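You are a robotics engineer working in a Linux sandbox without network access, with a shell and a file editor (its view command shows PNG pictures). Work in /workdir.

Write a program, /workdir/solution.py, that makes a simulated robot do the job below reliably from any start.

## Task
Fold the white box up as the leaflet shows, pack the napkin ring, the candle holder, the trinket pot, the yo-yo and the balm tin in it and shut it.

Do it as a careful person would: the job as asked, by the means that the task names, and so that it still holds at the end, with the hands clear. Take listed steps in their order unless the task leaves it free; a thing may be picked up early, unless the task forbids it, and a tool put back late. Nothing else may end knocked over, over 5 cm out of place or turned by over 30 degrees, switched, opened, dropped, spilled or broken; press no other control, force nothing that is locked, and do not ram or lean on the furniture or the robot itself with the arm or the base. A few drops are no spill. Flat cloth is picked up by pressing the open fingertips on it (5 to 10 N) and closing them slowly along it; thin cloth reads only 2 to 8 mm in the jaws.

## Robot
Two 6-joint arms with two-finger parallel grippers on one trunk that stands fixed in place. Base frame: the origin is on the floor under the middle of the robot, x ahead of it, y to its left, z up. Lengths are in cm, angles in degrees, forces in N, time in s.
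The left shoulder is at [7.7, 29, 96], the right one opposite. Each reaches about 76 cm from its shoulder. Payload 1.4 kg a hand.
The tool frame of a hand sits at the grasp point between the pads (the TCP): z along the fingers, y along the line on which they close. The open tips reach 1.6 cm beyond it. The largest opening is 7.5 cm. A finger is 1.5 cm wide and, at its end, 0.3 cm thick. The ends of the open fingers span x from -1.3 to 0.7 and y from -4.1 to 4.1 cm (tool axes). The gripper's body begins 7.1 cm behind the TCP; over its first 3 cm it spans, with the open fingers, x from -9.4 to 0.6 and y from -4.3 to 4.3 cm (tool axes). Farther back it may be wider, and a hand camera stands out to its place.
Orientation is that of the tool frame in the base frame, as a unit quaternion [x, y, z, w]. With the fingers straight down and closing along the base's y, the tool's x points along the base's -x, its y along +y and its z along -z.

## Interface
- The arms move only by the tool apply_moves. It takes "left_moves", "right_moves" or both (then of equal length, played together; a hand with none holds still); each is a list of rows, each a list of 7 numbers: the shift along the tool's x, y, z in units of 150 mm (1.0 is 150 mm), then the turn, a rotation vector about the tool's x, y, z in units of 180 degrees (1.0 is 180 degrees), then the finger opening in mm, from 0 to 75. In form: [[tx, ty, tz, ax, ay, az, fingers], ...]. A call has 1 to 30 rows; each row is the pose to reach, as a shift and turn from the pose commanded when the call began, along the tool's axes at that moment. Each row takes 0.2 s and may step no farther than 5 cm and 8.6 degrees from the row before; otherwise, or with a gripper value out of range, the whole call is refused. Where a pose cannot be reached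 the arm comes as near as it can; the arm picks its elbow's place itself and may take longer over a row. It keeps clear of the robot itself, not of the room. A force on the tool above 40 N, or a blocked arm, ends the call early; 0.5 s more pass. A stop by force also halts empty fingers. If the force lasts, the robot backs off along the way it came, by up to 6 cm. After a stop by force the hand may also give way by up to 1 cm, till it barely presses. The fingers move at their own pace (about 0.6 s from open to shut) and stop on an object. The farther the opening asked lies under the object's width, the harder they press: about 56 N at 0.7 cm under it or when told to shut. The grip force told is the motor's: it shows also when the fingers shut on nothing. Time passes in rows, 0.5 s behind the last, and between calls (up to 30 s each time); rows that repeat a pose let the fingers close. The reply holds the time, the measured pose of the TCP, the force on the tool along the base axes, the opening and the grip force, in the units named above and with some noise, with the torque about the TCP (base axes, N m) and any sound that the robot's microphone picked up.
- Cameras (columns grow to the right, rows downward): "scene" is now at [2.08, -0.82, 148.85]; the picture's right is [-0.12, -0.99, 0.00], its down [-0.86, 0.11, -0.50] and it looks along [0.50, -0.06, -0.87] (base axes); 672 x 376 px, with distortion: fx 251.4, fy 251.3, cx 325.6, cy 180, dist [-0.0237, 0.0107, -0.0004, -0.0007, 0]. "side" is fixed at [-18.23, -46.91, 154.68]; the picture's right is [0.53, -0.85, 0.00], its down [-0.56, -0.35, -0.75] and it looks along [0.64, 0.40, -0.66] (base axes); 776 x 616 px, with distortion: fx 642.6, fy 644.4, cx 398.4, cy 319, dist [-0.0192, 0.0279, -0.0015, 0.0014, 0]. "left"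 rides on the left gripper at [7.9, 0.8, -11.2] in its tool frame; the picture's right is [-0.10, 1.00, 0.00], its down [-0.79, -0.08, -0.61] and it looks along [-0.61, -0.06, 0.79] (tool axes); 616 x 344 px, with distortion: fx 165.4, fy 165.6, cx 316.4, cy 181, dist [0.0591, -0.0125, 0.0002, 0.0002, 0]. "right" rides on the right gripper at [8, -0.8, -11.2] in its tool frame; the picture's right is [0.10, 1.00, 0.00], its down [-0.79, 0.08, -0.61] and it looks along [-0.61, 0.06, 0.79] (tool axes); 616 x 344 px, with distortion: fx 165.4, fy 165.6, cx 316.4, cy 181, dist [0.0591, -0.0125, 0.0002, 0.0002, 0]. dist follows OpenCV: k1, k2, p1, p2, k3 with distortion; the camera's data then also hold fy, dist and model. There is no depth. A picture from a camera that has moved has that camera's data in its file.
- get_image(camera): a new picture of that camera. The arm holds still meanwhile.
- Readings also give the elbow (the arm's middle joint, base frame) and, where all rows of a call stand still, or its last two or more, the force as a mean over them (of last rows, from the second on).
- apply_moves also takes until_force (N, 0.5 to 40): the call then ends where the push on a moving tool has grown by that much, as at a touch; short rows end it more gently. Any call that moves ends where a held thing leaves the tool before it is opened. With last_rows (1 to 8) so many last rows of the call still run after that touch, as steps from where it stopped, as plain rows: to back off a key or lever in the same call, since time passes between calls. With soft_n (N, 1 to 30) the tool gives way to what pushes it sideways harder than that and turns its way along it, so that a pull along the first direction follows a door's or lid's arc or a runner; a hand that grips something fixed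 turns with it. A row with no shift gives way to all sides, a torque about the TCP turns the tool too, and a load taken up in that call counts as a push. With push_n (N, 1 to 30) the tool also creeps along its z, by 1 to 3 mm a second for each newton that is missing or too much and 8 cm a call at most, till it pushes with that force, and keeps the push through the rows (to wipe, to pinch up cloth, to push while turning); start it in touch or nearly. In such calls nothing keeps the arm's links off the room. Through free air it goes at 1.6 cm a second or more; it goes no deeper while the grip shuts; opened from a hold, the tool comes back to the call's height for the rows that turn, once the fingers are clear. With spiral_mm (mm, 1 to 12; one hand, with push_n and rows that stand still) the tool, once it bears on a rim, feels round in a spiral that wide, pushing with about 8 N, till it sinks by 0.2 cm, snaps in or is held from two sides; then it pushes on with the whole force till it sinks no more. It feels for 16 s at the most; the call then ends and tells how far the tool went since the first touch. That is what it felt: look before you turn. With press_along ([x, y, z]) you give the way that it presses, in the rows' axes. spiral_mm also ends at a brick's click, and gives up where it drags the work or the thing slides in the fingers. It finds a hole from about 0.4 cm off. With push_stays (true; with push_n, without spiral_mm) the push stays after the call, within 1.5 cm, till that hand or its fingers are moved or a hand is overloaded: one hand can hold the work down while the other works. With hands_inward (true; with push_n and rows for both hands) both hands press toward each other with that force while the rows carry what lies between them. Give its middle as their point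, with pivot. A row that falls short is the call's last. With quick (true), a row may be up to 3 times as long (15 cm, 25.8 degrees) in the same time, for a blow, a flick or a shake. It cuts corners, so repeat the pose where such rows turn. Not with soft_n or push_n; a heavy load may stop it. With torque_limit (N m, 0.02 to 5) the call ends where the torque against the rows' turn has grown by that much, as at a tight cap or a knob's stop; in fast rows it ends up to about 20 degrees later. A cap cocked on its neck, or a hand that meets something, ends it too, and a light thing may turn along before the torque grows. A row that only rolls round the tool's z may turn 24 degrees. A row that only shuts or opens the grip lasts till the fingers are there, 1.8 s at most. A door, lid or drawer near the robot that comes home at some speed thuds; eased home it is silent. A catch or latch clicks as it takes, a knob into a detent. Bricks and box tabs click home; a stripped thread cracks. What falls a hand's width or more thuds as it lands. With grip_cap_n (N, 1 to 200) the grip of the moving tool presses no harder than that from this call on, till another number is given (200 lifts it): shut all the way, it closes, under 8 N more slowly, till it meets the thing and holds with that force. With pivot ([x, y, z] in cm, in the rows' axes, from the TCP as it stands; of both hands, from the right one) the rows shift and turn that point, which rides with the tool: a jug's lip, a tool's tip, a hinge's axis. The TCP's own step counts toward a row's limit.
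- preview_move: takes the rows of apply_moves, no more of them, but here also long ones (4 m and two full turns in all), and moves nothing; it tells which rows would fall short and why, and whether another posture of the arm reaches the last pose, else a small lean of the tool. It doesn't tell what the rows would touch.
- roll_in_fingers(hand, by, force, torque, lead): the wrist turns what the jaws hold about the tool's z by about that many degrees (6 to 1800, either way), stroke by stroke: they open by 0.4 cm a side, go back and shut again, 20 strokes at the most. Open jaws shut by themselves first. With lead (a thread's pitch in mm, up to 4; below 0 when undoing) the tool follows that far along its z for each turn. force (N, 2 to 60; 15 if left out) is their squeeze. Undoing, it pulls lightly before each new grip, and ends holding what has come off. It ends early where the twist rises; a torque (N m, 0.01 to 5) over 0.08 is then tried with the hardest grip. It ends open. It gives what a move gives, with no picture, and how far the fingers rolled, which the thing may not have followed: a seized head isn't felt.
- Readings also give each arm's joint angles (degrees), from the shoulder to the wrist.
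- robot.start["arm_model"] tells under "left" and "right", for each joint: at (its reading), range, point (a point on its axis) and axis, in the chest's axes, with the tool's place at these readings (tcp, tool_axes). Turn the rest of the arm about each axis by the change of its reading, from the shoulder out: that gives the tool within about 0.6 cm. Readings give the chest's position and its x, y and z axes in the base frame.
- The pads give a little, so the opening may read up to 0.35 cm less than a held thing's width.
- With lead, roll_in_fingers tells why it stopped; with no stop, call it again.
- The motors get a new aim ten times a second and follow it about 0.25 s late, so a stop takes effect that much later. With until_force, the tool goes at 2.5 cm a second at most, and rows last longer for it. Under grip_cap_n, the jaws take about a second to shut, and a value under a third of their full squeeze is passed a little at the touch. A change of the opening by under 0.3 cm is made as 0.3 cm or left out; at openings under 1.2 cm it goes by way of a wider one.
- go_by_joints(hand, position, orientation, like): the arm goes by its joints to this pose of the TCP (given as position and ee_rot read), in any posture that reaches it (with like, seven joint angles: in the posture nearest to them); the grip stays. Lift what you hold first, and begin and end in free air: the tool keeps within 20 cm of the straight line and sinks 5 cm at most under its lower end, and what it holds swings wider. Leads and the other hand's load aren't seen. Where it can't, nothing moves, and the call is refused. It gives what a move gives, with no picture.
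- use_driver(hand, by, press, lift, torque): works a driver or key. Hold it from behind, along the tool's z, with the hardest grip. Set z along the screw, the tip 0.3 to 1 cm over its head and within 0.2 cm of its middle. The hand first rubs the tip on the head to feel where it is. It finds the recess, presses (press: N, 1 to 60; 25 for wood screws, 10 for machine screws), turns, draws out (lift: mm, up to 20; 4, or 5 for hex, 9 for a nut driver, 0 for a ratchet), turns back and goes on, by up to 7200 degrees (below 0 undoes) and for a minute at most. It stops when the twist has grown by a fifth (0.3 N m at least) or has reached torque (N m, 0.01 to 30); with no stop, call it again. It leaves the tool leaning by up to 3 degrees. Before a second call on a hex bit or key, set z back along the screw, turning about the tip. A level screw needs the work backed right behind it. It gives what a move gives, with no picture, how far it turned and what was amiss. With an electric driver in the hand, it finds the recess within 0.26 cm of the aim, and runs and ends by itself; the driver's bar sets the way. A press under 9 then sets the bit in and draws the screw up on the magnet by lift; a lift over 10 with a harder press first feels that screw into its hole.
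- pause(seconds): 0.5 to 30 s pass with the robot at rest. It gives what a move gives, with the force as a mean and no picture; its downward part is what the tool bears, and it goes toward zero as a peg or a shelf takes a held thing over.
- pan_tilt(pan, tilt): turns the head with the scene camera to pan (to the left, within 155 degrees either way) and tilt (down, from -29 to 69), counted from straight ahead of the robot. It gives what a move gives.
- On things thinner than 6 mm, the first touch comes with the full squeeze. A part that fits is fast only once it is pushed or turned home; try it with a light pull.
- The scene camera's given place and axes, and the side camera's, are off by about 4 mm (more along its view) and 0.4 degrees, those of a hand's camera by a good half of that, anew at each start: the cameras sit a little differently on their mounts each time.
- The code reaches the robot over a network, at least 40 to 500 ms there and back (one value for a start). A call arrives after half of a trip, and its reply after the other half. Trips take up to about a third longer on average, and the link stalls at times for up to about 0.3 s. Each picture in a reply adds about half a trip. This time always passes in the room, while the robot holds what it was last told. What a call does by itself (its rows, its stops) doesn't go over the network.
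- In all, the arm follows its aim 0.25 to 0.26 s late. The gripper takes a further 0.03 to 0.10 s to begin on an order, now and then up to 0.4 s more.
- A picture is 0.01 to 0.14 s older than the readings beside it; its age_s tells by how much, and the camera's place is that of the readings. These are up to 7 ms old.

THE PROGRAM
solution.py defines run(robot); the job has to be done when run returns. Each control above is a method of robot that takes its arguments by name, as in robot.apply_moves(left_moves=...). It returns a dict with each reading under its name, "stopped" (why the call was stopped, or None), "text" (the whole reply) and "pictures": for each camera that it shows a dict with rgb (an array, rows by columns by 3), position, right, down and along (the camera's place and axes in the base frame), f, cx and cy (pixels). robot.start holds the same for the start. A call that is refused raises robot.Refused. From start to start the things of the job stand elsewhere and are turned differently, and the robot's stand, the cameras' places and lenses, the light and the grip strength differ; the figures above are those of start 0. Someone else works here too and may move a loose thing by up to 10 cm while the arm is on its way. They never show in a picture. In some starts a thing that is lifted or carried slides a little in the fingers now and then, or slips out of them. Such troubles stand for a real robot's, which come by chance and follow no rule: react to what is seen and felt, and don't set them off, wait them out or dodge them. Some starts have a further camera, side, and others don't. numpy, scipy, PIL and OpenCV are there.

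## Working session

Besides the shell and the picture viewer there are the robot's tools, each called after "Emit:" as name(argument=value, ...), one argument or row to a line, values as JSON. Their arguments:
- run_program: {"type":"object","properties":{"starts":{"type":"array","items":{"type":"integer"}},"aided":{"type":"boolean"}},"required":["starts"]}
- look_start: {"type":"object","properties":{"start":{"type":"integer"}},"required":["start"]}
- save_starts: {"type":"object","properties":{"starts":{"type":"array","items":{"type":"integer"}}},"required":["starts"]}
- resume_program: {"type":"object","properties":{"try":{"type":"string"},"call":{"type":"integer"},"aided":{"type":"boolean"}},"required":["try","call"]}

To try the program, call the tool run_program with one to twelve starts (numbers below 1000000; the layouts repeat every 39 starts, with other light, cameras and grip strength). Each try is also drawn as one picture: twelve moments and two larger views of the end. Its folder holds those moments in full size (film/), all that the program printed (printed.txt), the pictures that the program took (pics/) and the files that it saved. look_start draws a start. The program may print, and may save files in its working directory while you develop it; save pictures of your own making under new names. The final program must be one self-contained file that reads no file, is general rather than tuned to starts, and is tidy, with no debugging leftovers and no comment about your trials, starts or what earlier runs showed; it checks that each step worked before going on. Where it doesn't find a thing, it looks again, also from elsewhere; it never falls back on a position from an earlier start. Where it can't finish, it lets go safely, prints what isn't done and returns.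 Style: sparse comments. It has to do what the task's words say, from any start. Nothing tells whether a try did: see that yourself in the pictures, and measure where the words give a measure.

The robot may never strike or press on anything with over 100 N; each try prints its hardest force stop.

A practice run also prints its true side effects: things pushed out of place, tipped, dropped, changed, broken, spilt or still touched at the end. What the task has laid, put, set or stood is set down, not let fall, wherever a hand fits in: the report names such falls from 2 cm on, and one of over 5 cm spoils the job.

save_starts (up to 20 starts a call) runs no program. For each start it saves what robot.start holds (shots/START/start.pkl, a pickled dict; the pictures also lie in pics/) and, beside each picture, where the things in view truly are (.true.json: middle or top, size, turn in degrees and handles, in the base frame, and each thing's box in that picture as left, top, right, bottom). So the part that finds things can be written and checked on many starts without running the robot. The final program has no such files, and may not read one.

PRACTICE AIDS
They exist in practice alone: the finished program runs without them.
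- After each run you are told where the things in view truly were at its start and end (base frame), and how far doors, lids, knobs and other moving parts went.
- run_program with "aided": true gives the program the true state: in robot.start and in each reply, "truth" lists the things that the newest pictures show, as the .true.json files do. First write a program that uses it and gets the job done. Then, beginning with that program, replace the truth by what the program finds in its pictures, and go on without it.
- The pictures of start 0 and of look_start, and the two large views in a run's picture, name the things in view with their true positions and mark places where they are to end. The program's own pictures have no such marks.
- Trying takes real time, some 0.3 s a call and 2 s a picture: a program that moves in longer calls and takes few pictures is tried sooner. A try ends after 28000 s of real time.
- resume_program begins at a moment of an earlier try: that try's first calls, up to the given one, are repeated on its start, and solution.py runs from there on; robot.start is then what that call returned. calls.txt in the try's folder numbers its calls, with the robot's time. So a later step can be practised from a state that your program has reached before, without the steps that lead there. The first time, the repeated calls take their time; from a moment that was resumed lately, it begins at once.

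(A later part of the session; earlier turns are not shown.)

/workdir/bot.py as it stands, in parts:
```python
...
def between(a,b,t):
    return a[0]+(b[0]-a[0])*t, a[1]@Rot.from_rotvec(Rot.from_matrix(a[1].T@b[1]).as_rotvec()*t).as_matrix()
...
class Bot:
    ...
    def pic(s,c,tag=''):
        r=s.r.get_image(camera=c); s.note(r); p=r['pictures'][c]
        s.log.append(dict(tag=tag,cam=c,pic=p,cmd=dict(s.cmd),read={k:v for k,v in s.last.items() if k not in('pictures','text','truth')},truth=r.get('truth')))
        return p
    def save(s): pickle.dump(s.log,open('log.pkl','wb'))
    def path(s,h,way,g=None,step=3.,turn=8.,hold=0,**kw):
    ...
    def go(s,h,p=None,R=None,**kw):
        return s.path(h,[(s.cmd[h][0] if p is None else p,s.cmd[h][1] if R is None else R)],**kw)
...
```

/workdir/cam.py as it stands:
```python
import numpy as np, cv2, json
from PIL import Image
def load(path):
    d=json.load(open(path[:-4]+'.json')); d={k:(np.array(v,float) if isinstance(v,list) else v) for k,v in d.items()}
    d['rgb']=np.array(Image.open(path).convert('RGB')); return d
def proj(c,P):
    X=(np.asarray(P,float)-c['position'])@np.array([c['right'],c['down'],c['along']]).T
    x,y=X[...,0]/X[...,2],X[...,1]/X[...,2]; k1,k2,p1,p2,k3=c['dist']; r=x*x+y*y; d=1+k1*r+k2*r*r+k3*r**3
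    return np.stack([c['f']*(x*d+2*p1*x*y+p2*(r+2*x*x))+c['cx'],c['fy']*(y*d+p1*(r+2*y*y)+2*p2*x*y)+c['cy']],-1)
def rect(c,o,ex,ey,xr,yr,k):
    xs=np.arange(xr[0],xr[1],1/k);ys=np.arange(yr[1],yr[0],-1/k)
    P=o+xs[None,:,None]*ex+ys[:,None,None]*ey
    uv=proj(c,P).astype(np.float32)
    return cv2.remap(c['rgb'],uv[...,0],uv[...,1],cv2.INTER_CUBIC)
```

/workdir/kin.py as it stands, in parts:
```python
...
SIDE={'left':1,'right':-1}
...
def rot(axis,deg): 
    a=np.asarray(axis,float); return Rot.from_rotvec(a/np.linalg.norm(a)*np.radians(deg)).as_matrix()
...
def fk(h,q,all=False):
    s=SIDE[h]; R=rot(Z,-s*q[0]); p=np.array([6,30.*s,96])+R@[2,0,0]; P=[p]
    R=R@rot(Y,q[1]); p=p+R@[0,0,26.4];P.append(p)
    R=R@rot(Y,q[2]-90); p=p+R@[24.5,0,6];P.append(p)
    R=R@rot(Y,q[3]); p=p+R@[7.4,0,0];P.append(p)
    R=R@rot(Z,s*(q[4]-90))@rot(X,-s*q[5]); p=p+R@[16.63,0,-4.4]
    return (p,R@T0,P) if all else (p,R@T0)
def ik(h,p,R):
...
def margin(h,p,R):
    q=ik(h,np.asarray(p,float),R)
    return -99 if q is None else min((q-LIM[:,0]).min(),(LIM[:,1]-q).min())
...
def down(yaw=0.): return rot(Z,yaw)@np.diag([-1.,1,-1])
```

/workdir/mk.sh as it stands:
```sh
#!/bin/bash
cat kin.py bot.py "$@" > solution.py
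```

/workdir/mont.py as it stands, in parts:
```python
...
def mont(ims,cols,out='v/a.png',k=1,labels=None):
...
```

```bash
cd /workdir; cat > model.py <<'E'
import cv2
from scipy.ndimage import map_coordinates
CARD = 0.3
def whole(half): return half + [(-x, y) for x, y in half[::-1]]
def build_panels():
    # name: parent, point on the crease, crease axis, outline in the flat blank
    P = {
        'floor': (None, None, None, whole([(7.65, -7.9), (7.65, 7.9)])),
        'front': ('floor', (0, -7.9), -X, whole([(7.75, -13.02), (7.75, -7.9)])),
        'rim': ('front', (0, -13.02), -X, whole([(7.4, -13.69), (7.4, -13.02)])),
        'inner': ('rim', (0, -13.69), -X, whole([(2.4, -18.75), (2.6, -19.03), (5.75, -19.03), (5.95, -18.75), (7.15, -18.75), (7.4, -13.69)])),
        'back': ('floor', (0, 7.9), X, whole([(7.65, 7.9), (7.65, 13.02)])),
        'lid': ('back', (0, 13.02), X, whole([(7.2, 13.02), (7.2, 27.8)])),
        'flap': ('lid', (0, 27.8), X, whole([(6.85, 27.8), (5.6, 32.05)])),
    }
    for s, n in ((-1, 'L'), (1, 'R')):
        m = lambda pts: [(s * x, y) for x, y in pts][::s]
        P['side' + n] = ('floor', (s * 7.65, 0), -s * Y, m([(7.65, -7.57), (12.77, -7.57), (12.77, 7.57), (7.65, 7.57)]))
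        P['fear' + n] = ('side' + n, (0, -7.57), -X, m([(7.95, -13.65), (11.6, -13.65), (12.6, -11.7), (12.6, -7.57), (7.95, -7.57)]))
        P['bear' + n] = ('side' + n, (0, 7.57), X, m([(7.95, 7.57), (12.6, 7.57), (12.6, 11.5), (11.6, 13.45), (7.95, 13.45)]))
        P['wing' + n] = ('lid', (s * 7.2, 0), -s * Y, m([(7.2, 13.7), (8.3, 14.1), (9.6, 15.1), (10.7, 16.6), (11.5, 18.2), (11.5, 25.5), (7.2, 27.2)]))
    return P
PANELS = build_panels()
def proj(c,P):
    Q=(np.asarray(P,float)-c['position'])@np.array([c['right'],c['down'],c['along']]).T
    x,y=Q[...,0]/Q[...,2],Q[...,1]/Q[...,2]; k1,k2,p1,p2,k3=c['dist']; r=x*x+y*y; d=1+k1*r+k2*r*r+k3*r**3
    return np.stack([c['f']*(x*d+2*p1*x*y+p2*(r+2*x*x))+c['cx'],c['fy']*(y*d+p1*(r+2*y*y)+2*p2*x*y)+c['cy']],-1)
E
cat > flatfit.py <<'E'
exec(open('kin.py').read()); exec(open('model.py').read())
from scipy.optimize import least_squares
from cam import rect
import pickle
def inside(poly,pts):
    poly=np.array(poly); r=np.zeros(len(pts),bool)
    for a,b in zip(poly,np.roll(poly,-1,0)):
        if a[1]!=b[1]: r^=((a[1]>pts[:,1])!=(b[1]>pts[:,1]))&(pts[:,0]<a[0]+(pts[:,1]-a[1])*(b[0]-a[0])/(b[1]-a[1]))
    return r
def outline():
    P=[];N=[]
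    for n,(_,_,_,poly) in PANELS.items():
        poly=np.array(poly)
        for a,b in zip(poly,np.roll(poly,-1,0)):
            L=np.linalg.norm(b-a)
            if L<.5: continue
            for t in np.arange(.2,L-.19,.3): P.append(a+(b-a)*t/L); N.append([(b-a)[1]/L,-(b-a)[0]/L])
    P=np.array(P);N=np.array(N); k=np.ones(len(P),bool)
    for n,v in PANELS.items(): k&=~inside(v[3],P+N*.5)
    return P[k],N[k]
def moved(c,x):
    R=Rot.from_rotvec(np.radians(x[3:])).as_matrix(); d=dict(c); d['position']=c['position']+x[:3]
    for k in('right','down','along'): d[k]=R@c[k]
    return d
def fitcam(c,o,yaw,x0=None):
    P,N=outline(); R=rot(Z,yaw); W=np.c_[P,0*P[:,0]]@R.T+o; WN=np.c_[N,0*N[:,0]]@R.T
    g=cv2.GaussianBlur(c['rgb'][...,2].astype(np.float32),(0,0),.7); x=np.zeros(6) if x0 is None else x0; H,Wd=g.shape
    for rad in [25,18,10,6,3,2,2]:
        d=moved(c,x); uv=proj(d,W); T=np.cross(WN,Z); t=proj(d,W+.05*T)-uv; n=np.c_[-t[:,1],t[:,0]]; n/=np.linalg.norm(n,axis=1)[:,None]
        n*=np.sign(np.sum(n*(proj(d,W+.05*WN)-uv),1))[:,None]
        Q=(W-d['position']); ok=(uv[:,0]>3)&(uv[:,0]<Wd-4)&(uv[:,1]>3)&(uv[:,1]<H-4)&(Q@d['along']>.38*np.linalg.norm(Q,axis=1))
        s=np.arange(-rad-3,rad+3.01,.25); pts=uv[:,None]+s[None,:,None]*n[:,None]
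        I=map_coordinates(g,[pts[...,1],pts[...,0]],order=1,mode='nearest'); G=I[:,:-8]-I[:,8:]; sm=s[4:-4]
        j=G[:,8:-8].argmax(1)+8; i=np.arange(len(j)); ok&=G[i,j]>30
        rr=map_coordinates(c['rgb'][...,0].astype(float),[(uv+(sm[j]+4)[:,None]*n)[:,1],(uv+(sm[j]+4)[:,None]*n)[:,0]],order=1,mode='nearest'); ok&=rr>70
        w=np.clip(np.stack([G[i,j+k] for k in range(-4,5)],1)-.6*G[i,j][:,None],0,None); off=sm[j]+.25*(w@np.arange(-4,5))/(w.sum(1)+1e-9)
        tgt=uv+off[:,None]*n
        f=lambda x:np.r_[np.sum((proj(moved(c,x),W[ok])-tgt[ok])*n[ok],1),x[:3]*.3,x[3:]*.1]
        x=least_squares(f,x,loss='cauchy',f_scale=max(.5,rad/5)).x
    r=f(x)[:-6]
    return x,np.median(abs(r)),ok.sum()
if __name__=='__main__':
    np.set_printoptions(precision=2,suppress=True,linewidth=170)
    from mont import *
    log=pickle.load(open('runs/004_start18/log.pkl','rb')); ims=[]
    o=np.array([43.16,14.33,74.3])
    for e in log:
        if e['tag']=='leaflet' or e['cam']=='side': continue
        c=e['pic']; x,m,n=fitcam(c,o,-.1); h=e['cam']
        p=np.array(e['read'][h+'_position']); R=Rot.from_quat(e['read'][h+'_ee_rot']).as_matrix(); D=Rot.from_rotvec(np.radians(x[3:])).as_matrix()
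        tip=p+R[:,2]*1.6; dt=c['position']+x[:3]+D@(tip-c['position'])-tip
        print(h,p,'cam',x[:3],'rot',x[3:],'tool',R.T@x[3:],'tip',dt,'tool',R.T@dt,round(m,2),n)
        d=moved(c,x); im=rect(d,o,rot(Z,-.1)@X,rot(Z,-.1)@Y,(-14,14),(-20,33),24).copy()
        for v in PANELS.values(): cv2.polylines(im,[np.round((np.array(v[3])*[1,-1]+[14,33])*24).astype(np.int32)],True,(255,0,0),1)
        ims.append(im)
    mont([ims[0],ims[7],ims[10]],3)
E
python3 flatfit.py
```

```text
left [44.07 13.94 88.04] cam [-1.1  -0.14 -0.68] rot [ 0.14 -5.23 -0.59] tool [-0.16 -5.23  0.61] tip [ 0.03 -0.2   0.19] tool [-0.04 -0.2  -0.19] 0.14 309
left [37.42 14.61 82.01] cam [-1.01 -0.18 -0.73] rot [ 0.07 -4.94 -0.73] tool [-0.14 -4.96  0.63] tip [ 0.06 -0.26 -0.05] tool [-0.07 -0.26  0.04] 0.12 364
left [46.2  13.88 81.99] cam [-0.98 -0.22 -0.61] rot [ 0.26 -4.75 -0.89] tool [-0.2  -4.75  0.93] tip [ 0.05 -0.3   0.13] tool [-0.05 -0.3  -0.13] 0.1 235
left [42.52 14.22 81.87] cam [-1.27 -0.52 -0.17] rot [ 0.58 -4.43 -0.9 ] tool [ 3.89 -2.2   0.86] tip [-0.18 -0.46  0.2 ] tool [ 0.49 -0.   -0.2 ] 0.14 240
left [42.74 14.12 81.82] cam [-0.89 -0.49 -0.14] rot [-0.62 -5.16 -0.5 ] tool [-4.57 -2.49  0.45] tip [ 0.2  -0.65  0.16] tool [-0.68 -0.06 -0.16] 0.1 195
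left [42.3  14.06 81.55] cam [-0.73 -0.16  0.29] rot [-0.69 -4.23  0.01] tool [ 0.37 -4.25 -0.4 ] tip [-0.38 -0.21  1.34] tool [-0.53 -0.2  -1.28] 0.07 267
left [43.86 13.32 81.76] cam [-1.23 -0.38 -0.9 ] rot [-1.08 -4.99 -1.05] tool [ 1.09 -4.9  -1.42] tip [-0.14 -0.77 -0.18] tool [ 0.14 -0.77 -0.2 ] 0.13 286
left [42.79 14.55 81.69] cam [-0.87  0.07 -0.74] rot [ 1.22 -4.84 -0.55] tool [-1.16 -4.05  2.72] tip [-0.02  0.22 -0.18] tool [0.01 0.28 0.06] 0.07 195
left [42.34 14.13 75.09] cam [-0.67 -0.21  0.  ] rot [-0.42 -6.09 -0.83] tool [ 0.36 -6.1   0.8 ] tip [ 0.67 -0.42  0.88] tool [-0.64 -0.42 -0.91] 0.1 217
right [38.19 -7.79 88.21] cam [ 0.27 -0.07  0.18] rot [-2.27  0.85  1.12] tool [ 2.25  0.9  -1.13] tip [ 0.07 -0.42  0.03] tool [-0.06 -0.42 -0.04] 0.1 284
right [41.82 -0.24 86.  ] cam [ 0.19 -0.37  0.03] rot [-2.74  0.89  0.62] tool [-0.99  2.78  0.05] tip [-0.04 -0.63 -0.63] tool [0.88 0.01 0.09] 0.1 389
right [41.   -0.16 85.98] cam [ 0.25 -0.33 -0.01] rot [-2.67  0.9   0.76] tool [-1.15  2.69  0.1 ] tip [-0.02 -0.59 -0.64] tool [0.86 0.   0.11] 0.08 366
right [41.72  0.11 86.12] cam [ 0.23 -0.4  -0.03] rot [-2.66  0.83  0.71] tool [-1.1   2.65  0.01] tip [-0.02 -0.64 -0.67] tool [0.92 0.02 0.1 ] 0.11 398
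```

View /workdir/v/a.png

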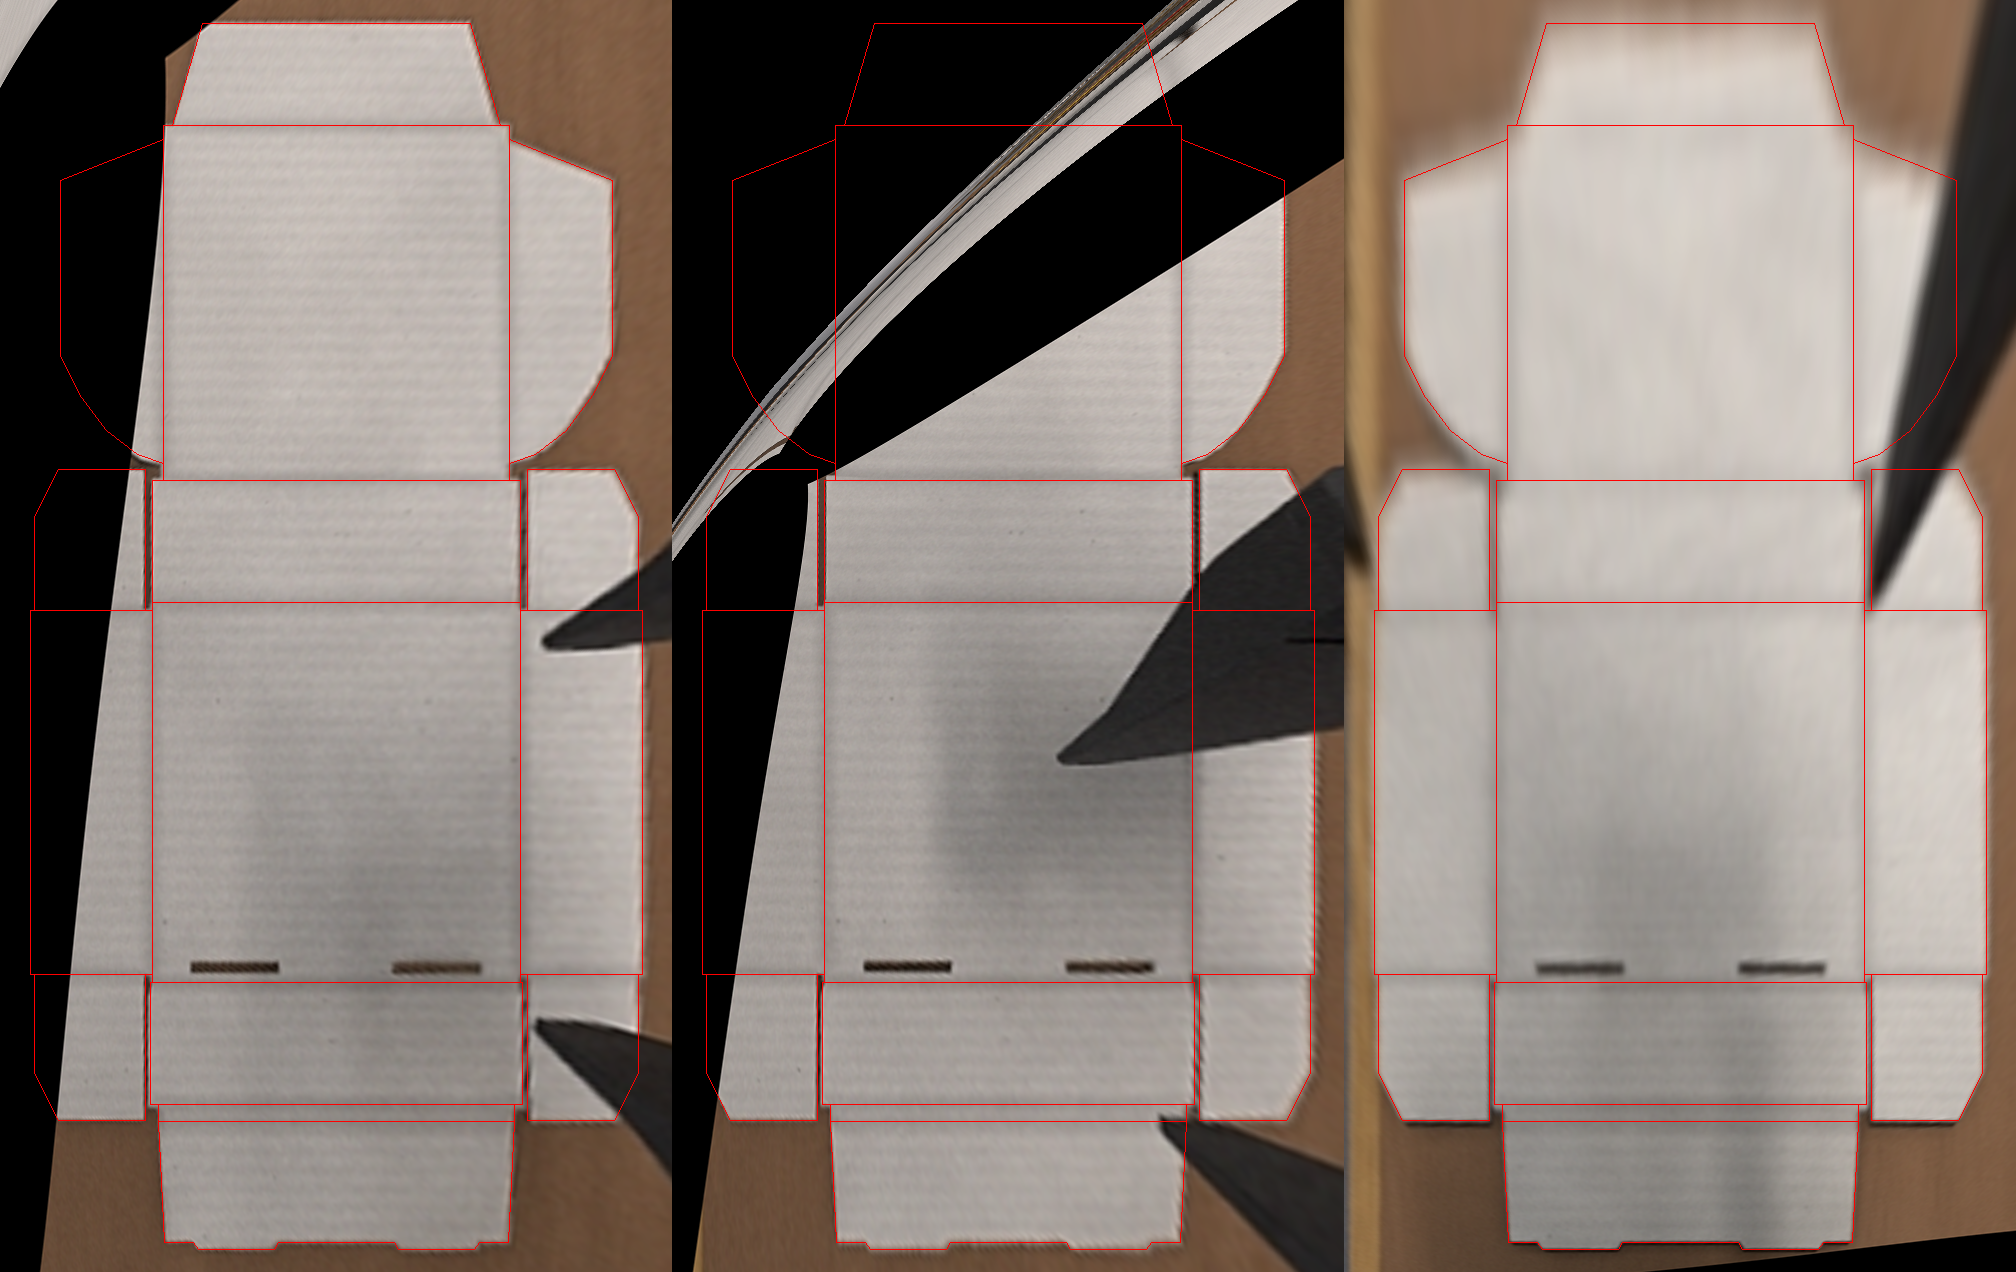

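```bash
cd /workdir; python3 - <<'E'
s=open('bot.py').read()
s=s.replace("            odd={k","            s.log.append(dict(tag='move',cam=None,h=h,poses=poses[i:i+30],read={k:v for k,v in s.last.items() if k not in('pictures','text','truth')}))\n            odd={k")
open('bot.py','w').write(s)
E
cat > e3.py <<'E'
def run(robot):
    b=Bot(robot); L,Rr='left','right'
    c=np.array(b.T['white box']['centre']); rng=np.random.default_rng(1); TIP=np.array([0,0,1.6])
    for h in (L,Rr):
        n=0; s=SIDE[h]
        while n<22:
            p=c+[rng.uniform(-13,10),rng.uniform(-8,22) if h==L else rng.uniform(-22,3),rng.uniform(7,12)]
            az=np.degrees(np.arctan2(p[1]-30*s,p[0]-6))
            R=rot(Z,az)@rot(Y,-rng.uniform(-5,50))@rot(X,rng.uniform(-30,30))@down(rng.uniform(-80,80))
            cam=p+R@[7.9,0,-11.2]
            if cam[2]<c[2]+9 or min(margin(h,*between(b.cmd[h],(p,R),t)) for t in np.linspace(.05,1,20))<3: continue
            d=R.T@(c-cam); a=np.array([-.61,0,.79]); u=np.array([-.79,0,-.61])
            if d@a<5 or not -.8<(d@u)/(d@a)<.1 or abs(d[1]/(d@a))>1.2: continue
            b.go(h,p,R); b.pic(h,'cal'); n+=1
            if n%4==0:
                for k in range(3):
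                    b.go(h,b.cmd[h][0]+rng.normal(0,.3,3),hold=2)
        if h==L:
            q=ik(L,*b.cmd[L]); e=np.array([-40,5,95,70,90,0.]); b.path(L,[fk(L,q+(e-q)*t) for t in np.linspace(.1,1,10)])
            b.pic('scene','scene')
    b.save()
E
./mk.sh e3.py
```

```text
(no output)
```

Emit:
run_program(
  starts=[18,1,22,28],
  aided=true,
)

```text
start 18: the program ran to its end; ended at 192 s after 120 calls; force stops 0; side effects: none; picture: runs/006_start18/film.png
truly, at the start (base frame, cm): white box middle [43.2, 14.3, 74.1], turned 0.0 degrees; napkin ring middle [43.9, -11.1, 75.0], turned 19.0 degrees; white box inside top [43.2, 14.5, 74.3], turned 0.0 degrees; candle holder middle [39.9, -19.8, 75.0], turned 83.0 degrees; trinket pot middle [32.2, -21.1, 75.1], turned 50.0 degrees; yo-yo middle [50.5, -20.5, 75.1], turned 174.0 degrees; balm tin middle [53.4, -11.1, 74.9], turned 50.0 degrees; white box left front ear middle [32.9, 3.9, 74.1], turned to -0.0 degrees (shut 90.0, open 0.0); white box left side middle [33.0, 14.4, 74.1], turned to -0.0 degrees (shut 90.0, open 0.0); white box front wall middle [43.1, 3.8, 74.1], turned to -0.0 degrees (shut 90.0, open 0.0); white box wall top middle [43.1, 1.0, 74.1], turned to -0.0 degrees (shut 90.0, open 0.0); white box inner wall middle [43.1, -1.9, 74.1], turned to -0.0 degrees (shut 90.0, open 0.0); white box left back ear middle [33.0, 24.8, 74.1], turned to 0.0 degrees (shut 90.0, open 0.0); white box back wall middle [43.2, 24.8, 74.1], turned to -0.0 degrees (shut 90.0, open 0.0); white box right front ear middle [53.3, 3.8, 74.1], turned to -0.0 degrees (shut 90.0, open 0.0); white box right side middle [53.4, 14.3, 74.1], turned to -0.0 degrees (shut 90.0, open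 0.0)
truly, at the end (base frame, cm): white box middle [43.2, 14.3, 74.1], turned 0.0 degrees; napkin ring middle [43.9, -11.1, 75.0], turned 19.0 degrees; white box inside top [43.2, 14.5, 74.3], turned 0.0 degrees; candle holder middle [39.9, -19.8, 75.0], turned 83.0 degrees; trinket pot middle [32.2, -21.1, 75.1], turned 50.0 degrees; yo-yo middle [50.5, -20.5, 75.1], turned 174.0 degrees; balm tin middle [53.4, -11.1, 74.9], turned 50.0 degrees; white box front wall middle [43.1, 3.8, 74.1], turned to -0.0 degrees (shut 90.0, open 0.0); white box wall top middle [43.1, 1.0, 74.1], turned to -0.0 degrees (shut 90.0, open 0.0); white box inner wall middle [43.1, -1.9, 74.1], turned to -0.0 degrees (shut 90.0, open 0.0); white box left front ear middle [32.9, 3.9, 74.1], turned to -0.0 degrees (shut 90.0, open 0.0); white box right front ear middle [53.3, 3.8, 74.1], turned to -0.0 degrees (shut 90.0, open 0.0); white box left side middle [33.0, 14.4, 74.1], turned to -0.0 degrees (shut 90.0, open 0.0); white box right side middle [53.4, 14.3, 74.1], turned to -0.0 degrees (shut 90.0, open 0.0); white box back wall middle [43.2, 24.8, 74.1], turned to -0.0 degrees (shut 90.0, open 0.0); white box left back ear middle [33.0, 24.8, 74.1], turned to 0.0 degrees (shut 90.0, open 0.0)
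truly, parts that move: white box left front ear turns from 90 (shut) to 0 (open) degrees: -0 at the start, -0 to -0 on the way, -0 at the end; white box left side turns from 90 (shut) to 0 (open) degrees: -0 at the start, -0 to -0 on the way, -0 at the end; white box front wall turns from 90 (shut) to 0 (open) degrees: -0 at the start, -0 to -0 on the way, -0 at the end; white box wall top turns from 90 (shut) to 0 (open) degrees: -0 at the start, -0 to -0 on the way, -0 at the end; white box inner wall turns from 90 (shut) to 0 (open) degrees: -0 at the start, -0 to -0 on the way, -0 at the end; white box left back ear turns from 90 (shut) to 0 (open) degrees: 0 at the start, 0 to 0 on the way, 0 at the end; white box back wall turns from 90 (shut) to 0 (open) degrees: -0 at the start, -0 to -0 on the way, -0 at the end; white box right front ear turns from 90 (shut) to 0 (open) degrees: -0 at the start, -0 to -0 on the way, -0 at the end

start 1: the program ran to its end; ended at 170 s after 120 calls; force stops 1, the hardest at 70 N; side effects: none; picture: runs/006_start1/film.png
truly, at the start (base frame, cm): white box middle [35.0, 13.1, 74.1], turned 16.0 degrees; napkin ring middle [24.3, -11.2, 75.0], turned -112.0 degrees; white box inside top [35.0, 13.3, 74.3], turned 16.0 degrees; candle holder middle [30.1, -27.7, 75.0], turned -33.0 degrees; trinket pot middle [44.1, -30.1, 75.1], turned 48.0 degrees; yo-yo middle [48.0, -16.0, 75.1], turned -29.0 degrees; balm tin middle [33.4, -14.1, 74.9], turned 20.0 degrees; white box left side middle [25.2, 10.3, 74.1], turned to -0.0 degrees (shut 90.0, open 0.0); white box left front ear middle [28.1, 0.2, 74.1], turned to -0.0 degrees (shut 90.0, open 0.0); white box front wall middle [37.9, 3.0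, 74.1], turned to -0.0 degrees (shut 90.0, open 0.0); white box wall top middle [38.7, 0.2, 74.1], turned to -0.0 degrees (shut 90.0, open 0.0); white box inner wall middle [39.5, -2.5, 74.1], turned to -0.0 degrees (shut 90.0, open 0.0); white box left back ear middle [22.4, 20.3, 74.1], turned to 0.0 degrees (shut 90.0, open 0.0); white box back wall middle [32.1, 23.2, 74.1], turned to -0.0 degrees (shut 90.0, open 0.0); white box right side middle [44.9, 15.9, 74.1], turned to -0.0 degrees (shut 90.0, open 0.0); white box right front ear middle [47.7, 5.8, 74.1], turned to -0.0 degrees (shut 90.0, open 0.0)
truly, at the end (base frame, cm): white box middle [35.0, 13.1, 74.1], turned 16.0 degrees; napkin ring middle [24.3, -11.2, 75.0], turned -112.0 degrees; white box inside top [35.0, 13.3, 74.3], turned 16.0 degrees; candle holder middle [30.1, -27.7, 75.0], turned -33.0 degrees; trinket pot middle [44.1, -30.1, 75.1], turned 48.0 degrees; yo-yo middle [48.0, -16.0, 75.1], turned -29.0 degrees; balm tin middle [33.4, -14.1, 74.9], turned 20.0 degrees; white box left side middle [25.2, 10.3, 74.1], turned to -0.0 degrees (shut 90.0, open 0.0); white box left back ear middle [22.4, 20.3, 74.1], turned to 0.0 degrees (shut 90.0, open 0.0); white box left front ear middle [28.1, 0.2, 74.1], turned to -0.0 degrees (shut 90.0, open 0.0); white box back wall middle [32.1, 23.2, 74.1], turned to -0.0 degrees (shut 90.0, open 0.0); white box left lid wing middle [20.5, 30.5, 74.1], turned to 0.0 degrees (shut 90.0, open 0.0); white box front wall middle [37.9, 3.0, 74.1], turned to -0.0 degrees (shut 90.0, open 0.0); white box wall top middle [38.7, 0.2, 74.1], turned to -0.0 degrees (shut 90.0, open 0.0); white box lid flap middle [26.8, 41.8, 74.1], turned to 0.0 degrees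 (shut 90.0, open 0.0); white box lid middle [29.4, 32.7, 74.1], turned to 0.0 degrees (shut 90.0, open 0.0)
truly, parts that move: white box left side turns from 90 (shut) to 0 (open) degrees: -0 at the start, -0 to -0 on the way, -0 at the end; white box left front ear turns from 90 (shut) to 0 (open) degrees: -0 at the start, -0 to -0 on the way, -0 at the end; white box front wall turns from 90 (shut) to 0 (open) degrees: -0 at the start, -0 to -0 on the way, -0 at the end; white box wall top turns from 90 (shut) to 0 (open) degrees: -0 at the start, -0 to -0 on the way, -0 at the end; white box inner wall turns from 90 (shut) to 0 (open) degrees: -0 at the start, -0 to -0 on the way, -0 at the end; white box left back ear turns from 90 (shut) to 0 (open) degrees: 0 at the start, 0 to 0 on the way, 0 at the end; white box back wall turns from 90 (shut) to 0 (open) degrees: -0 at the start, -0 to -0 on the way, -0 at the end; white box right side turns from 90 (shut) to 0 (open) degrees: -0 at the start, -0 to -0 on the way, -0 at the end
roached as far as the arm can': "row 3 (row 3: the arm can't take that pose from this posture; short by 1.0 cm and 3.0 degrees)", 'stops so far': '1, the hardest at 70 N'}
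  !! {'stops so far': '1, the hardest at 70 N'}
  !! {'stops so far': '1, the hardest at 70 N'}
  !! {'stops so far': '1, the hardest at 70 N'}
  !! {'right hand out of reach, approached as far as the arm can': "row 4 (row 4: the arm can't take that pose from this posture; short by 1.9 cm and 4.0 degrees)", 'stops so far': '1, the hardest at 70 N'}
  !! {'right hand out of reach, approached as far as the arm can': "row 1 (row 1: the arm can't take that pose from this posture; short by 1.4 cm and 7.0 degrees)", 'stops so far': '1, the hardest at 70 N'}
  !! {'right hand out of reach, approached as far as the arm can': "row 1 (row 1: the arm can't take that pose from this posture; short by 2.1 cm and 7.0 degrees)", 'stops so far': '1, the hardest at 70 N'}
  !! {'stops so far': '1, the hardest at 70 N'}
  !! {'stops so far': '1, the hardest at 70 N'}
  !! {'stops so far': '1, the hardest at 70 N'}
  !! {'stops so far': '1, the hardest at 70 N'}
  !! {'stops so far': '1, the hardest at 70 N'}
  !! {'stops so far': '1, the hardest at 70 N'}
  !! {'stops so far': '1, the hardest at 70 N'}
  !! {'right hand out of reach, approached as far as the arm can': "row 6 (row 6: the arm can't take that pose from this posture; short by 0.7 cm and 4.0 degrees)", 'stops so far': '1, the hardest at 70 N'}
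  !! {'stops so far': '1, the hardest at 70 N'}
  !! {'stops so far': '1, the hardest at 70 N'}
  !! {'stops so far': '1, the hardest at 70 N'}
  !! {'stops so far': '1, the hardest at 70 N'}
  !! {'right hand out of reach, approached as far as the arm can': "row 1 (row 1: the arm would meet the robot's body; short by 0.4 cm and 2.0 degrees)", 'stops so far': '1, the hardest at 70 N'}
  !! {'stops so far': '1, the hardest at 70 N'}
  !! {'right hand out of reach, approached as far as the arm can': "row 7 (row 7: the arm would meet the robot's body; short by 1.2 cm and 2.0 degrees)", 'stops so far': '1, the hardest at 70 N'}
  !! {'stops so far': '1, the hardest at 70 N'}
  !! {'stops so far': '1, the hardest at 70 N'}
  !! {'stops so far': '1, the hardest at 70 N'}
  !! {'right hand out of reach, approached as far as the arm can': "row 1 (row 1: the arm would meet the robot's body; short by 1.1 cm and 5.0 degrees)", 'stops so far': '1, the hardest at 70 N'}
  !! {'stops so far': '1, the hardest at 70 N'}

start 22: the program ran to its end; ended at 158 s after 120 calls; force stops 0; side effects: none; picture: runs/006_start22/film.png
truly, at the start (base frame, cm): white box middle [43.5, 17.8, 74.1], turned 34.0 degrees; napkin ring middle [32.3, -8.5, 75.0], turned 74.0 degrees; white box inside top [43.4, 18.0, 74.3], turned 34.0 degrees; candle holder middle [28.0, -20.9, 75.0], turned -160.0 degrees; trinket pot middle [46.2, -21.7, 75.1], turned -135.0 degrees; yo-yo middle [31.8, -1.0, 75.1], turned 104.0 degrees; balm tin middle [47.4, -12.4, 74.9], turned -121.0 degrees; white box left side middle [35.1, 12.1, 74.1], turned to -0.0 degrees (shut 90.0, open 0.0); white box left back ear middle [29.3, 20.7, 74.1], turned to 0.0 degrees (shut 90.0, open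 0.0); white box left front ear middle [41.0, 3.4, 74.1], turned to -0.0 degrees (shut 90.0, open 0.0); white box back wall middle [37.7, 26.5, 74.1], turned to -0.0 degrees (shut 90.0, open 0.0); white box left lid wing middle [24.3, 29.9, 74.1], turned to 0.0 degrees (shut 90.0, open 0.0); white box front wall middle [49.4, 9.2, 74.1], turned to -0.0 degrees (shut 90.0, open 0.0); white box wall top middle [51.0, 6.8, 74.1], turned to -0.0 degrees (shut 90.0, open 0.0); white box lid middle [32.1, 34.7, 74.1], turned to 0.0 degrees (shut 90.0, open 0.0); white box right side middle [52.0, 23.6, 74.1], turned to -0.0 degrees (shut 90.0, open 0.0)
truly, at the end (base frame, cm): white box middle [43.5, 17.8, 74.1], turned 34.0 degrees; napkin ring middle [32.3, -8.5, 75.0], turned 74.0 degrees; white box inside top [43.4, 18.0, 74.3], turned 34.0 degrees; candle holder middle [28.0, -20.9, 75.0], turned -160.0 degrees; trinket pot middle [46.2, -21.7, 75.1], turned -135.0 degrees; yo-yo middle [31.8, -1.0, 75.1], turned 104.0 degrees; balm tin middle [47.4, -12.4, 74.9], turned -121.0 degrees; white box left side middle [35.1, 12.1, 74.1], turned to -0.0 degrees (shut 90.0, open 0.0); white box left front ear middle [41.0, 3.4, 74.1], turned to -0.0 degrees (shut 90.0, open 0.0); white box front wall middle [49.4, 9.2, 74.1], turned to -0.0 degrees (shut 90.0, open 0.0); white box left back ear middle [29.3, 20.7, 74.1], turned to 0.0 degrees (shut 90.0, open 0.0); white box wall top middle [51.0, 6.8, 74.1], turned to -0.0 degrees (shut 90.0, open 0.0); white box back wall middle [37.7, 26.5, 74.1], turned to -0.0 degrees (shut 90.0, open 0.0); white box inner wall middle [52.6, 4.4, 74.1], turned to -0.0 degrees (shut 90.0, open 0.0); white box right side middle [52.0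, 23.6, 74.1], turned to -0.0 degrees (shut 90.0, open 0.0); white box right front ear middle [57.9, 14.9, 74.1], turned to -0.0 degrees (shut 90.0, open 0.0)
truly, parts that move: white box left side turns from 90 (shut) to 0 (open) degrees: -0 at the start, -0 to -0 on the way, -0 at the end; white box left back ear turns from 90 (shut) to 0 (open) degrees: 0 at the start, 0 to 0 on the way, 0 at the end; white box left front ear turns from 90 (shut) to 0 (open) degrees: -0 at the start, -0 to -0 on the way, -0 at the end; white box back wall turns from 90 (shut) to 0 (open) degrees: -0 at the start, -0 to -0 on the way, -0 at the end; white box left lid wing turns from 90 (shut) to 0 (open) degrees: 0 at the start, 0 to 0 on the way, 0 at the end; white box front wall turns from 90 (shut) to 0 (open) degrees: -0 at the start, -0 to -0 on the way, -0 at the end; white box wall top turns from 90 (shut) to 0 (open) degrees: -0 at the start, -0 to -0 on the way, -0 at the end; white box lid turns from 90 (shut) to 0 (open) degrees: 0 at the start, 0 to 0 on the way, 0 at the end

start 28: the program ran to its end; ended at 174 s after 120 calls; force stops 0; side effects: none; picture: runs/006_start28/film.png
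truly, at the start (base frame, cm): white box middle [40.3, 21.9, 74.1], turned 8.0 degrees; napkin ring middle [40.8, -13.0, 75.0], turned -77.0 degrees; white box inside top [40.3, 22.1, 74.3], turned 8.0 degrees; candle holder middle [39.6, -25.4, 75.0], turned 97.0 degrees; trinket pot middle [32.2, -9.9, 75.1], turned 38.0 degrees; yo-yo middle [55.7, -17.6, 75.1], turned -125.0 degrees; balm tin middle [47.3, -5.2, 74.9], turned -77.0 degrees; white box left front ear middle [31.6, 10.2, 74.1], turned to -0.0 degrees (shut 90.0, open 0.0); white box left side middle [30.2, 20.6, 74.1], turned to -0.0 degrees (shut 90.0, open 0.0); white box front wall middle [41.7, 11.6, 74.1], turned to -0.0 degrees (shut 90.0, open 0.0); white box wall top middle [42.1, 8.7, 74.1], turned to -0.0 degrees (shut 90.0, open 0.0); white box inner wall middle [42.5, 5.9, 74.1], turned to -0.0 degrees (shut 90.0, open 0.0); white box left back ear middle [28.8, 30.9, 74.1], turned to 0.0 degrees (shut 90.0, open 0.0); white box back wall middle [38.9, 32.3, 74.1], turned to -0.0 degrees (shut 90.0, open 0.0); white box right front ear middle [51.8, 12.9, 74.1], turned to -0.0 degrees (shut 90.0, open 0.0); white box right side middle [50.4, 23.3, 74.1], turned to -0.0 degrees (shut 90.0, open 0.0)
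truly, at the end (base frame, cm): white box middle [40.3, 21.9, 74.1], turned 8.0 degrees; napkin ring middle [40.8, -13.0, 75.0], turned -77.0 degrees; white box inside top [40.3, 22.1, 74.3], turned 8.0 degrees; candle holder middle [39.6, -25.4, 75.0], turned 97.0 degrees; trinket pot middle [32.2, -9.9, 75.1], turned 38.0 degrees; yo-yo middle [55.7, -17.6, 75.1], turned -125.0 degrees; balm tin middle [47.3, -5.2, 74.9], turned -77.0 degrees; white box left front ear middle [31.6, 10.2, 74.1], turned to -0.0 degrees (shut 90.0, open 0.0); white box left side middle [30.2, 20.6, 74.1], turned to -0.0 degrees (shut 90.0, open 0.0); white box front wall middle [41.7, 11.6, 74.1], turned to -0.0 degrees (shut 90.0, open 0.0); white box wall top middle [42.1, 8.7, 74.1], turned to -0.0 degrees (shut 90.0, open 0.0); white box inner wall middle [42.5, 5.9, 74.1], turned to -0.0 degrees (shut 90.0, open 0.0); white box left back ear middle [28.8, 30.9, 74.1], turned to 0.0 degrees (shut 90.0, open 0.0); white box back wall middle [38.9, 32.3, 74.1], turned to -0.0 degrees (shut 90.0, open 0.0); white box right front ear middle [51.8, 12.9, 74.1], turned to -0.0 degrees (shut 90.0, open 0.0); white box right side middle [50.4, 23.3, 74.1], turned to -0.0 degrees (shut 90.0, open 0.0)
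truly, parts that move: white box left front ear turns from 90 (shut) to 0 (open) degrees: -0 at the start, -0 to -0 on the way, -0 at the end; white box left side turns from 90 (shut) to 0 (open) degrees: -0 at the start, -0 to -0 on the way, -0 at the end; white box front wall turns from 90 (shut) to 0 (open) degrees: -0 at the start, -0 to -0 on the way, -0 at the end; white box wall top turns from 90 (shut) to 0 (open) degrees: -0 at the start, -0 to -0 on the way, -0 at the end; white box inner wall turns from 90 (shut) to 0 (open) degrees: -0 at the start, -0 to -0 on the way, -0 at the end; white box left back ear turns from 90 (shut) to 0 (open) degrees: 0 at the start, 0 to 0 on the way, 0 at the end; white box back wall turns from 90 (shut) to 0 (open) degrees: -0 at the start, -0 to -0 on the way, -0 at the end; white box right front ear turns from 90 (shut) to 0 (open) degrees: -0 at the start, -0 to -0 on the way, -0 at the end
```

```bash
cd /workdir; ls runs
```

```text
003_start18
004_start18
005_start18
006_start1
006_start18
006_start22
006_start28
```

```bash
cd /workdir; grep -v "^  !! {'stops so far': '1, the hardest at 70 N'}" runs/006_start1/printed.txt | head -4 | cut -c1-600; cat runs/006_start{18,22,28}/printed.txt | cut -c1-250| head; cat > an1.py <<'E'
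exec(open('kin.py').read())
import pickle
np.set_printoptions(precision=2,suppress=True,linewidth=170)
for s in [18,22,28,1]:
  log=pickle.load(open(f'runs/006_start{s}/log.pkl','rb'))
  for h in SIDE:
    E=[];D=[];Q=[]
    for e in log:
        if e['tag']!='move' or e['h']!=h: continue
        if e['read']['stopped']: print(e['read']['stopped'],e['read'][h+'_position'],e['read'][h+'_joint angles'],e['read'][h+'_wrist_force'],e['poses'][-1][0]); break
        qs=np.array([ik(h,*p) for p in e['poses']])
        if len(qs)<4 or abs(qs[-1]-qs[-2]).max()<1e-6: continue
        q=np.array(e['read'][h+'_joint angles'])[[0,1,3,4,5,6]]
        E.append(q-qs[-1]);D.append(qs[-1]-qs[-2]);Q.append(q)
    E=np.array(E);D=np.array(D);out=[]
    if len(E)<8: continue
    for j in range(6):
        k=abs(D[:,j])>.4
        A=np.c_[np.ones(k.sum()),np.sign(D[k,j]),D[k,j]];x=np.linalg.lstsq(A,E[k,j],rcond=None)[0]; out.append([*x,np.std(A@x-E[k,j])])
    print(s,h);print(np.array(out).T)
E
python3 an1.py
```

```text
  !! {'stopped': "stopped in row 11 (left hand): the force on the tool passed its limit at 70 N (the readings are from after the stop) (hand on the robot's body); the commanded pose is now the measured one", 'stops so far': '1, the hardest at 70 N', 'stopped in row 11 (left hand)': "the force on the tool passed its limit at 70 N (the readings are from after the stop) (hand on the robot's body); the commanded pose is now the measured one"}
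  !! {'right hand out of reach, approached as far as the arm can': "row 15 (row 15: the arm would meet the robot's body; short by 1.0 cm and 2.0 degrees)", 'stops so far': '1, the hardest at 70 N'}
  !! {'right hand out of reach, approached as far as the arm can': "row 1 (row 1: the arm would meet the robot's body; short by 2.8 cm and 3.0 degrees)", 'stops so far': '1, the hardest at 70 N'}
  !! {'right hand out of reach, approached as far as the arm can': 'row 14 (row 14: the arm is stretched; short by 1.4 cm and 6.0 degrees)', 'stops so far': '1, the hardest at 70 N'}
18 left
[[ 0.11  0.03 -0.11  0.35  0.05  0.18]
 [ 0.03 -0.24 -0.44 -0.83 -0.5  -0.31]
 [-0.04  0.03  0.05 -0.15 -0.21 -0.2 ]
 [ 0.18  0.35  0.34  0.63  0.17  0.3 ]]
18 right
[[ 0.01  0.02  0.    0.23 -0.12 -0.11]
 [-0.08 -0.55 -0.51 -0.44 -0.46 -0.61]
 [ 0.04  0.01  0.   -0.22 -0.2  -0.15]
 [ 0.19  0.25  0.45  0.47  0.19  0.26]]
22 left
[[-0.   -0.08  0.    0.14  0.01  0.06]
 [-0.02 -0.17 -0.05 -0.47 -0.46 -0.37]
 [-0.02 -0.03 -0.05 -0.23 -0.21 -0.17]
 [ 0.09  0.12  0.18  0.27  0.21  0.13]]
22 right
[[ 0.01 -0.01  0.02  0.16 -0.03 -0.04]
 [-0.08 -0.34 -0.19 -0.66 -0.4  -0.4 ]
 [ 0.02 -0.01 -0.02 -0.18 -0.2  -0.17]
 [ 0.05  0.13  0.27  0.44  0.23  0.2 ]]
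28 left
[[ 0.05  0.    0.04  0.08 -0.11 -0.01]
 [-0.06 -0.08 -0.15 -0.47 -0.34 -0.4 ]
 [-0.02 -0.07 -0.02 -0.19 -0.19 -0.19]
 [ 0.14  0.14  0.2   0.28  0.25  0.2 ]]
28 right
[[-0.04 -0.04  0.07  0.14 -0.08 -0.04]
 [-0.06 -0.23  0.03 -0.34 -0.33 -0.83]
 [ 0.01 -0.07 -0.07 -0.23 -0.21 -0.11]
 [ 0.1   0.18  0.28  0.35  0.19  0.27]]
stopped in row 11 (left hand): the force on the tool passed its limit at 70 N (the readings are from after the stop) (hand on the robot's body); the commanded pose is now the measured one [31.28, 31.53, 82.03] [-7.0, -11.4, 0.0, 160.8, -6.2, 82.7, -6.8] [3.7, 0.6, 8.0] [33.77 33.61 81.82]
1 right
[[  3.65  11.55 -19.54  17.22  11.45  23.05]
 [  1.09  -2.67   1.06  22.38   1.84  22.37]
 [ -2.85  -1.55  -1.34  -4.25  -2.52  -4.61]
 [  7.09  17.05  34.58  18.6   20.56  30.73]]
```

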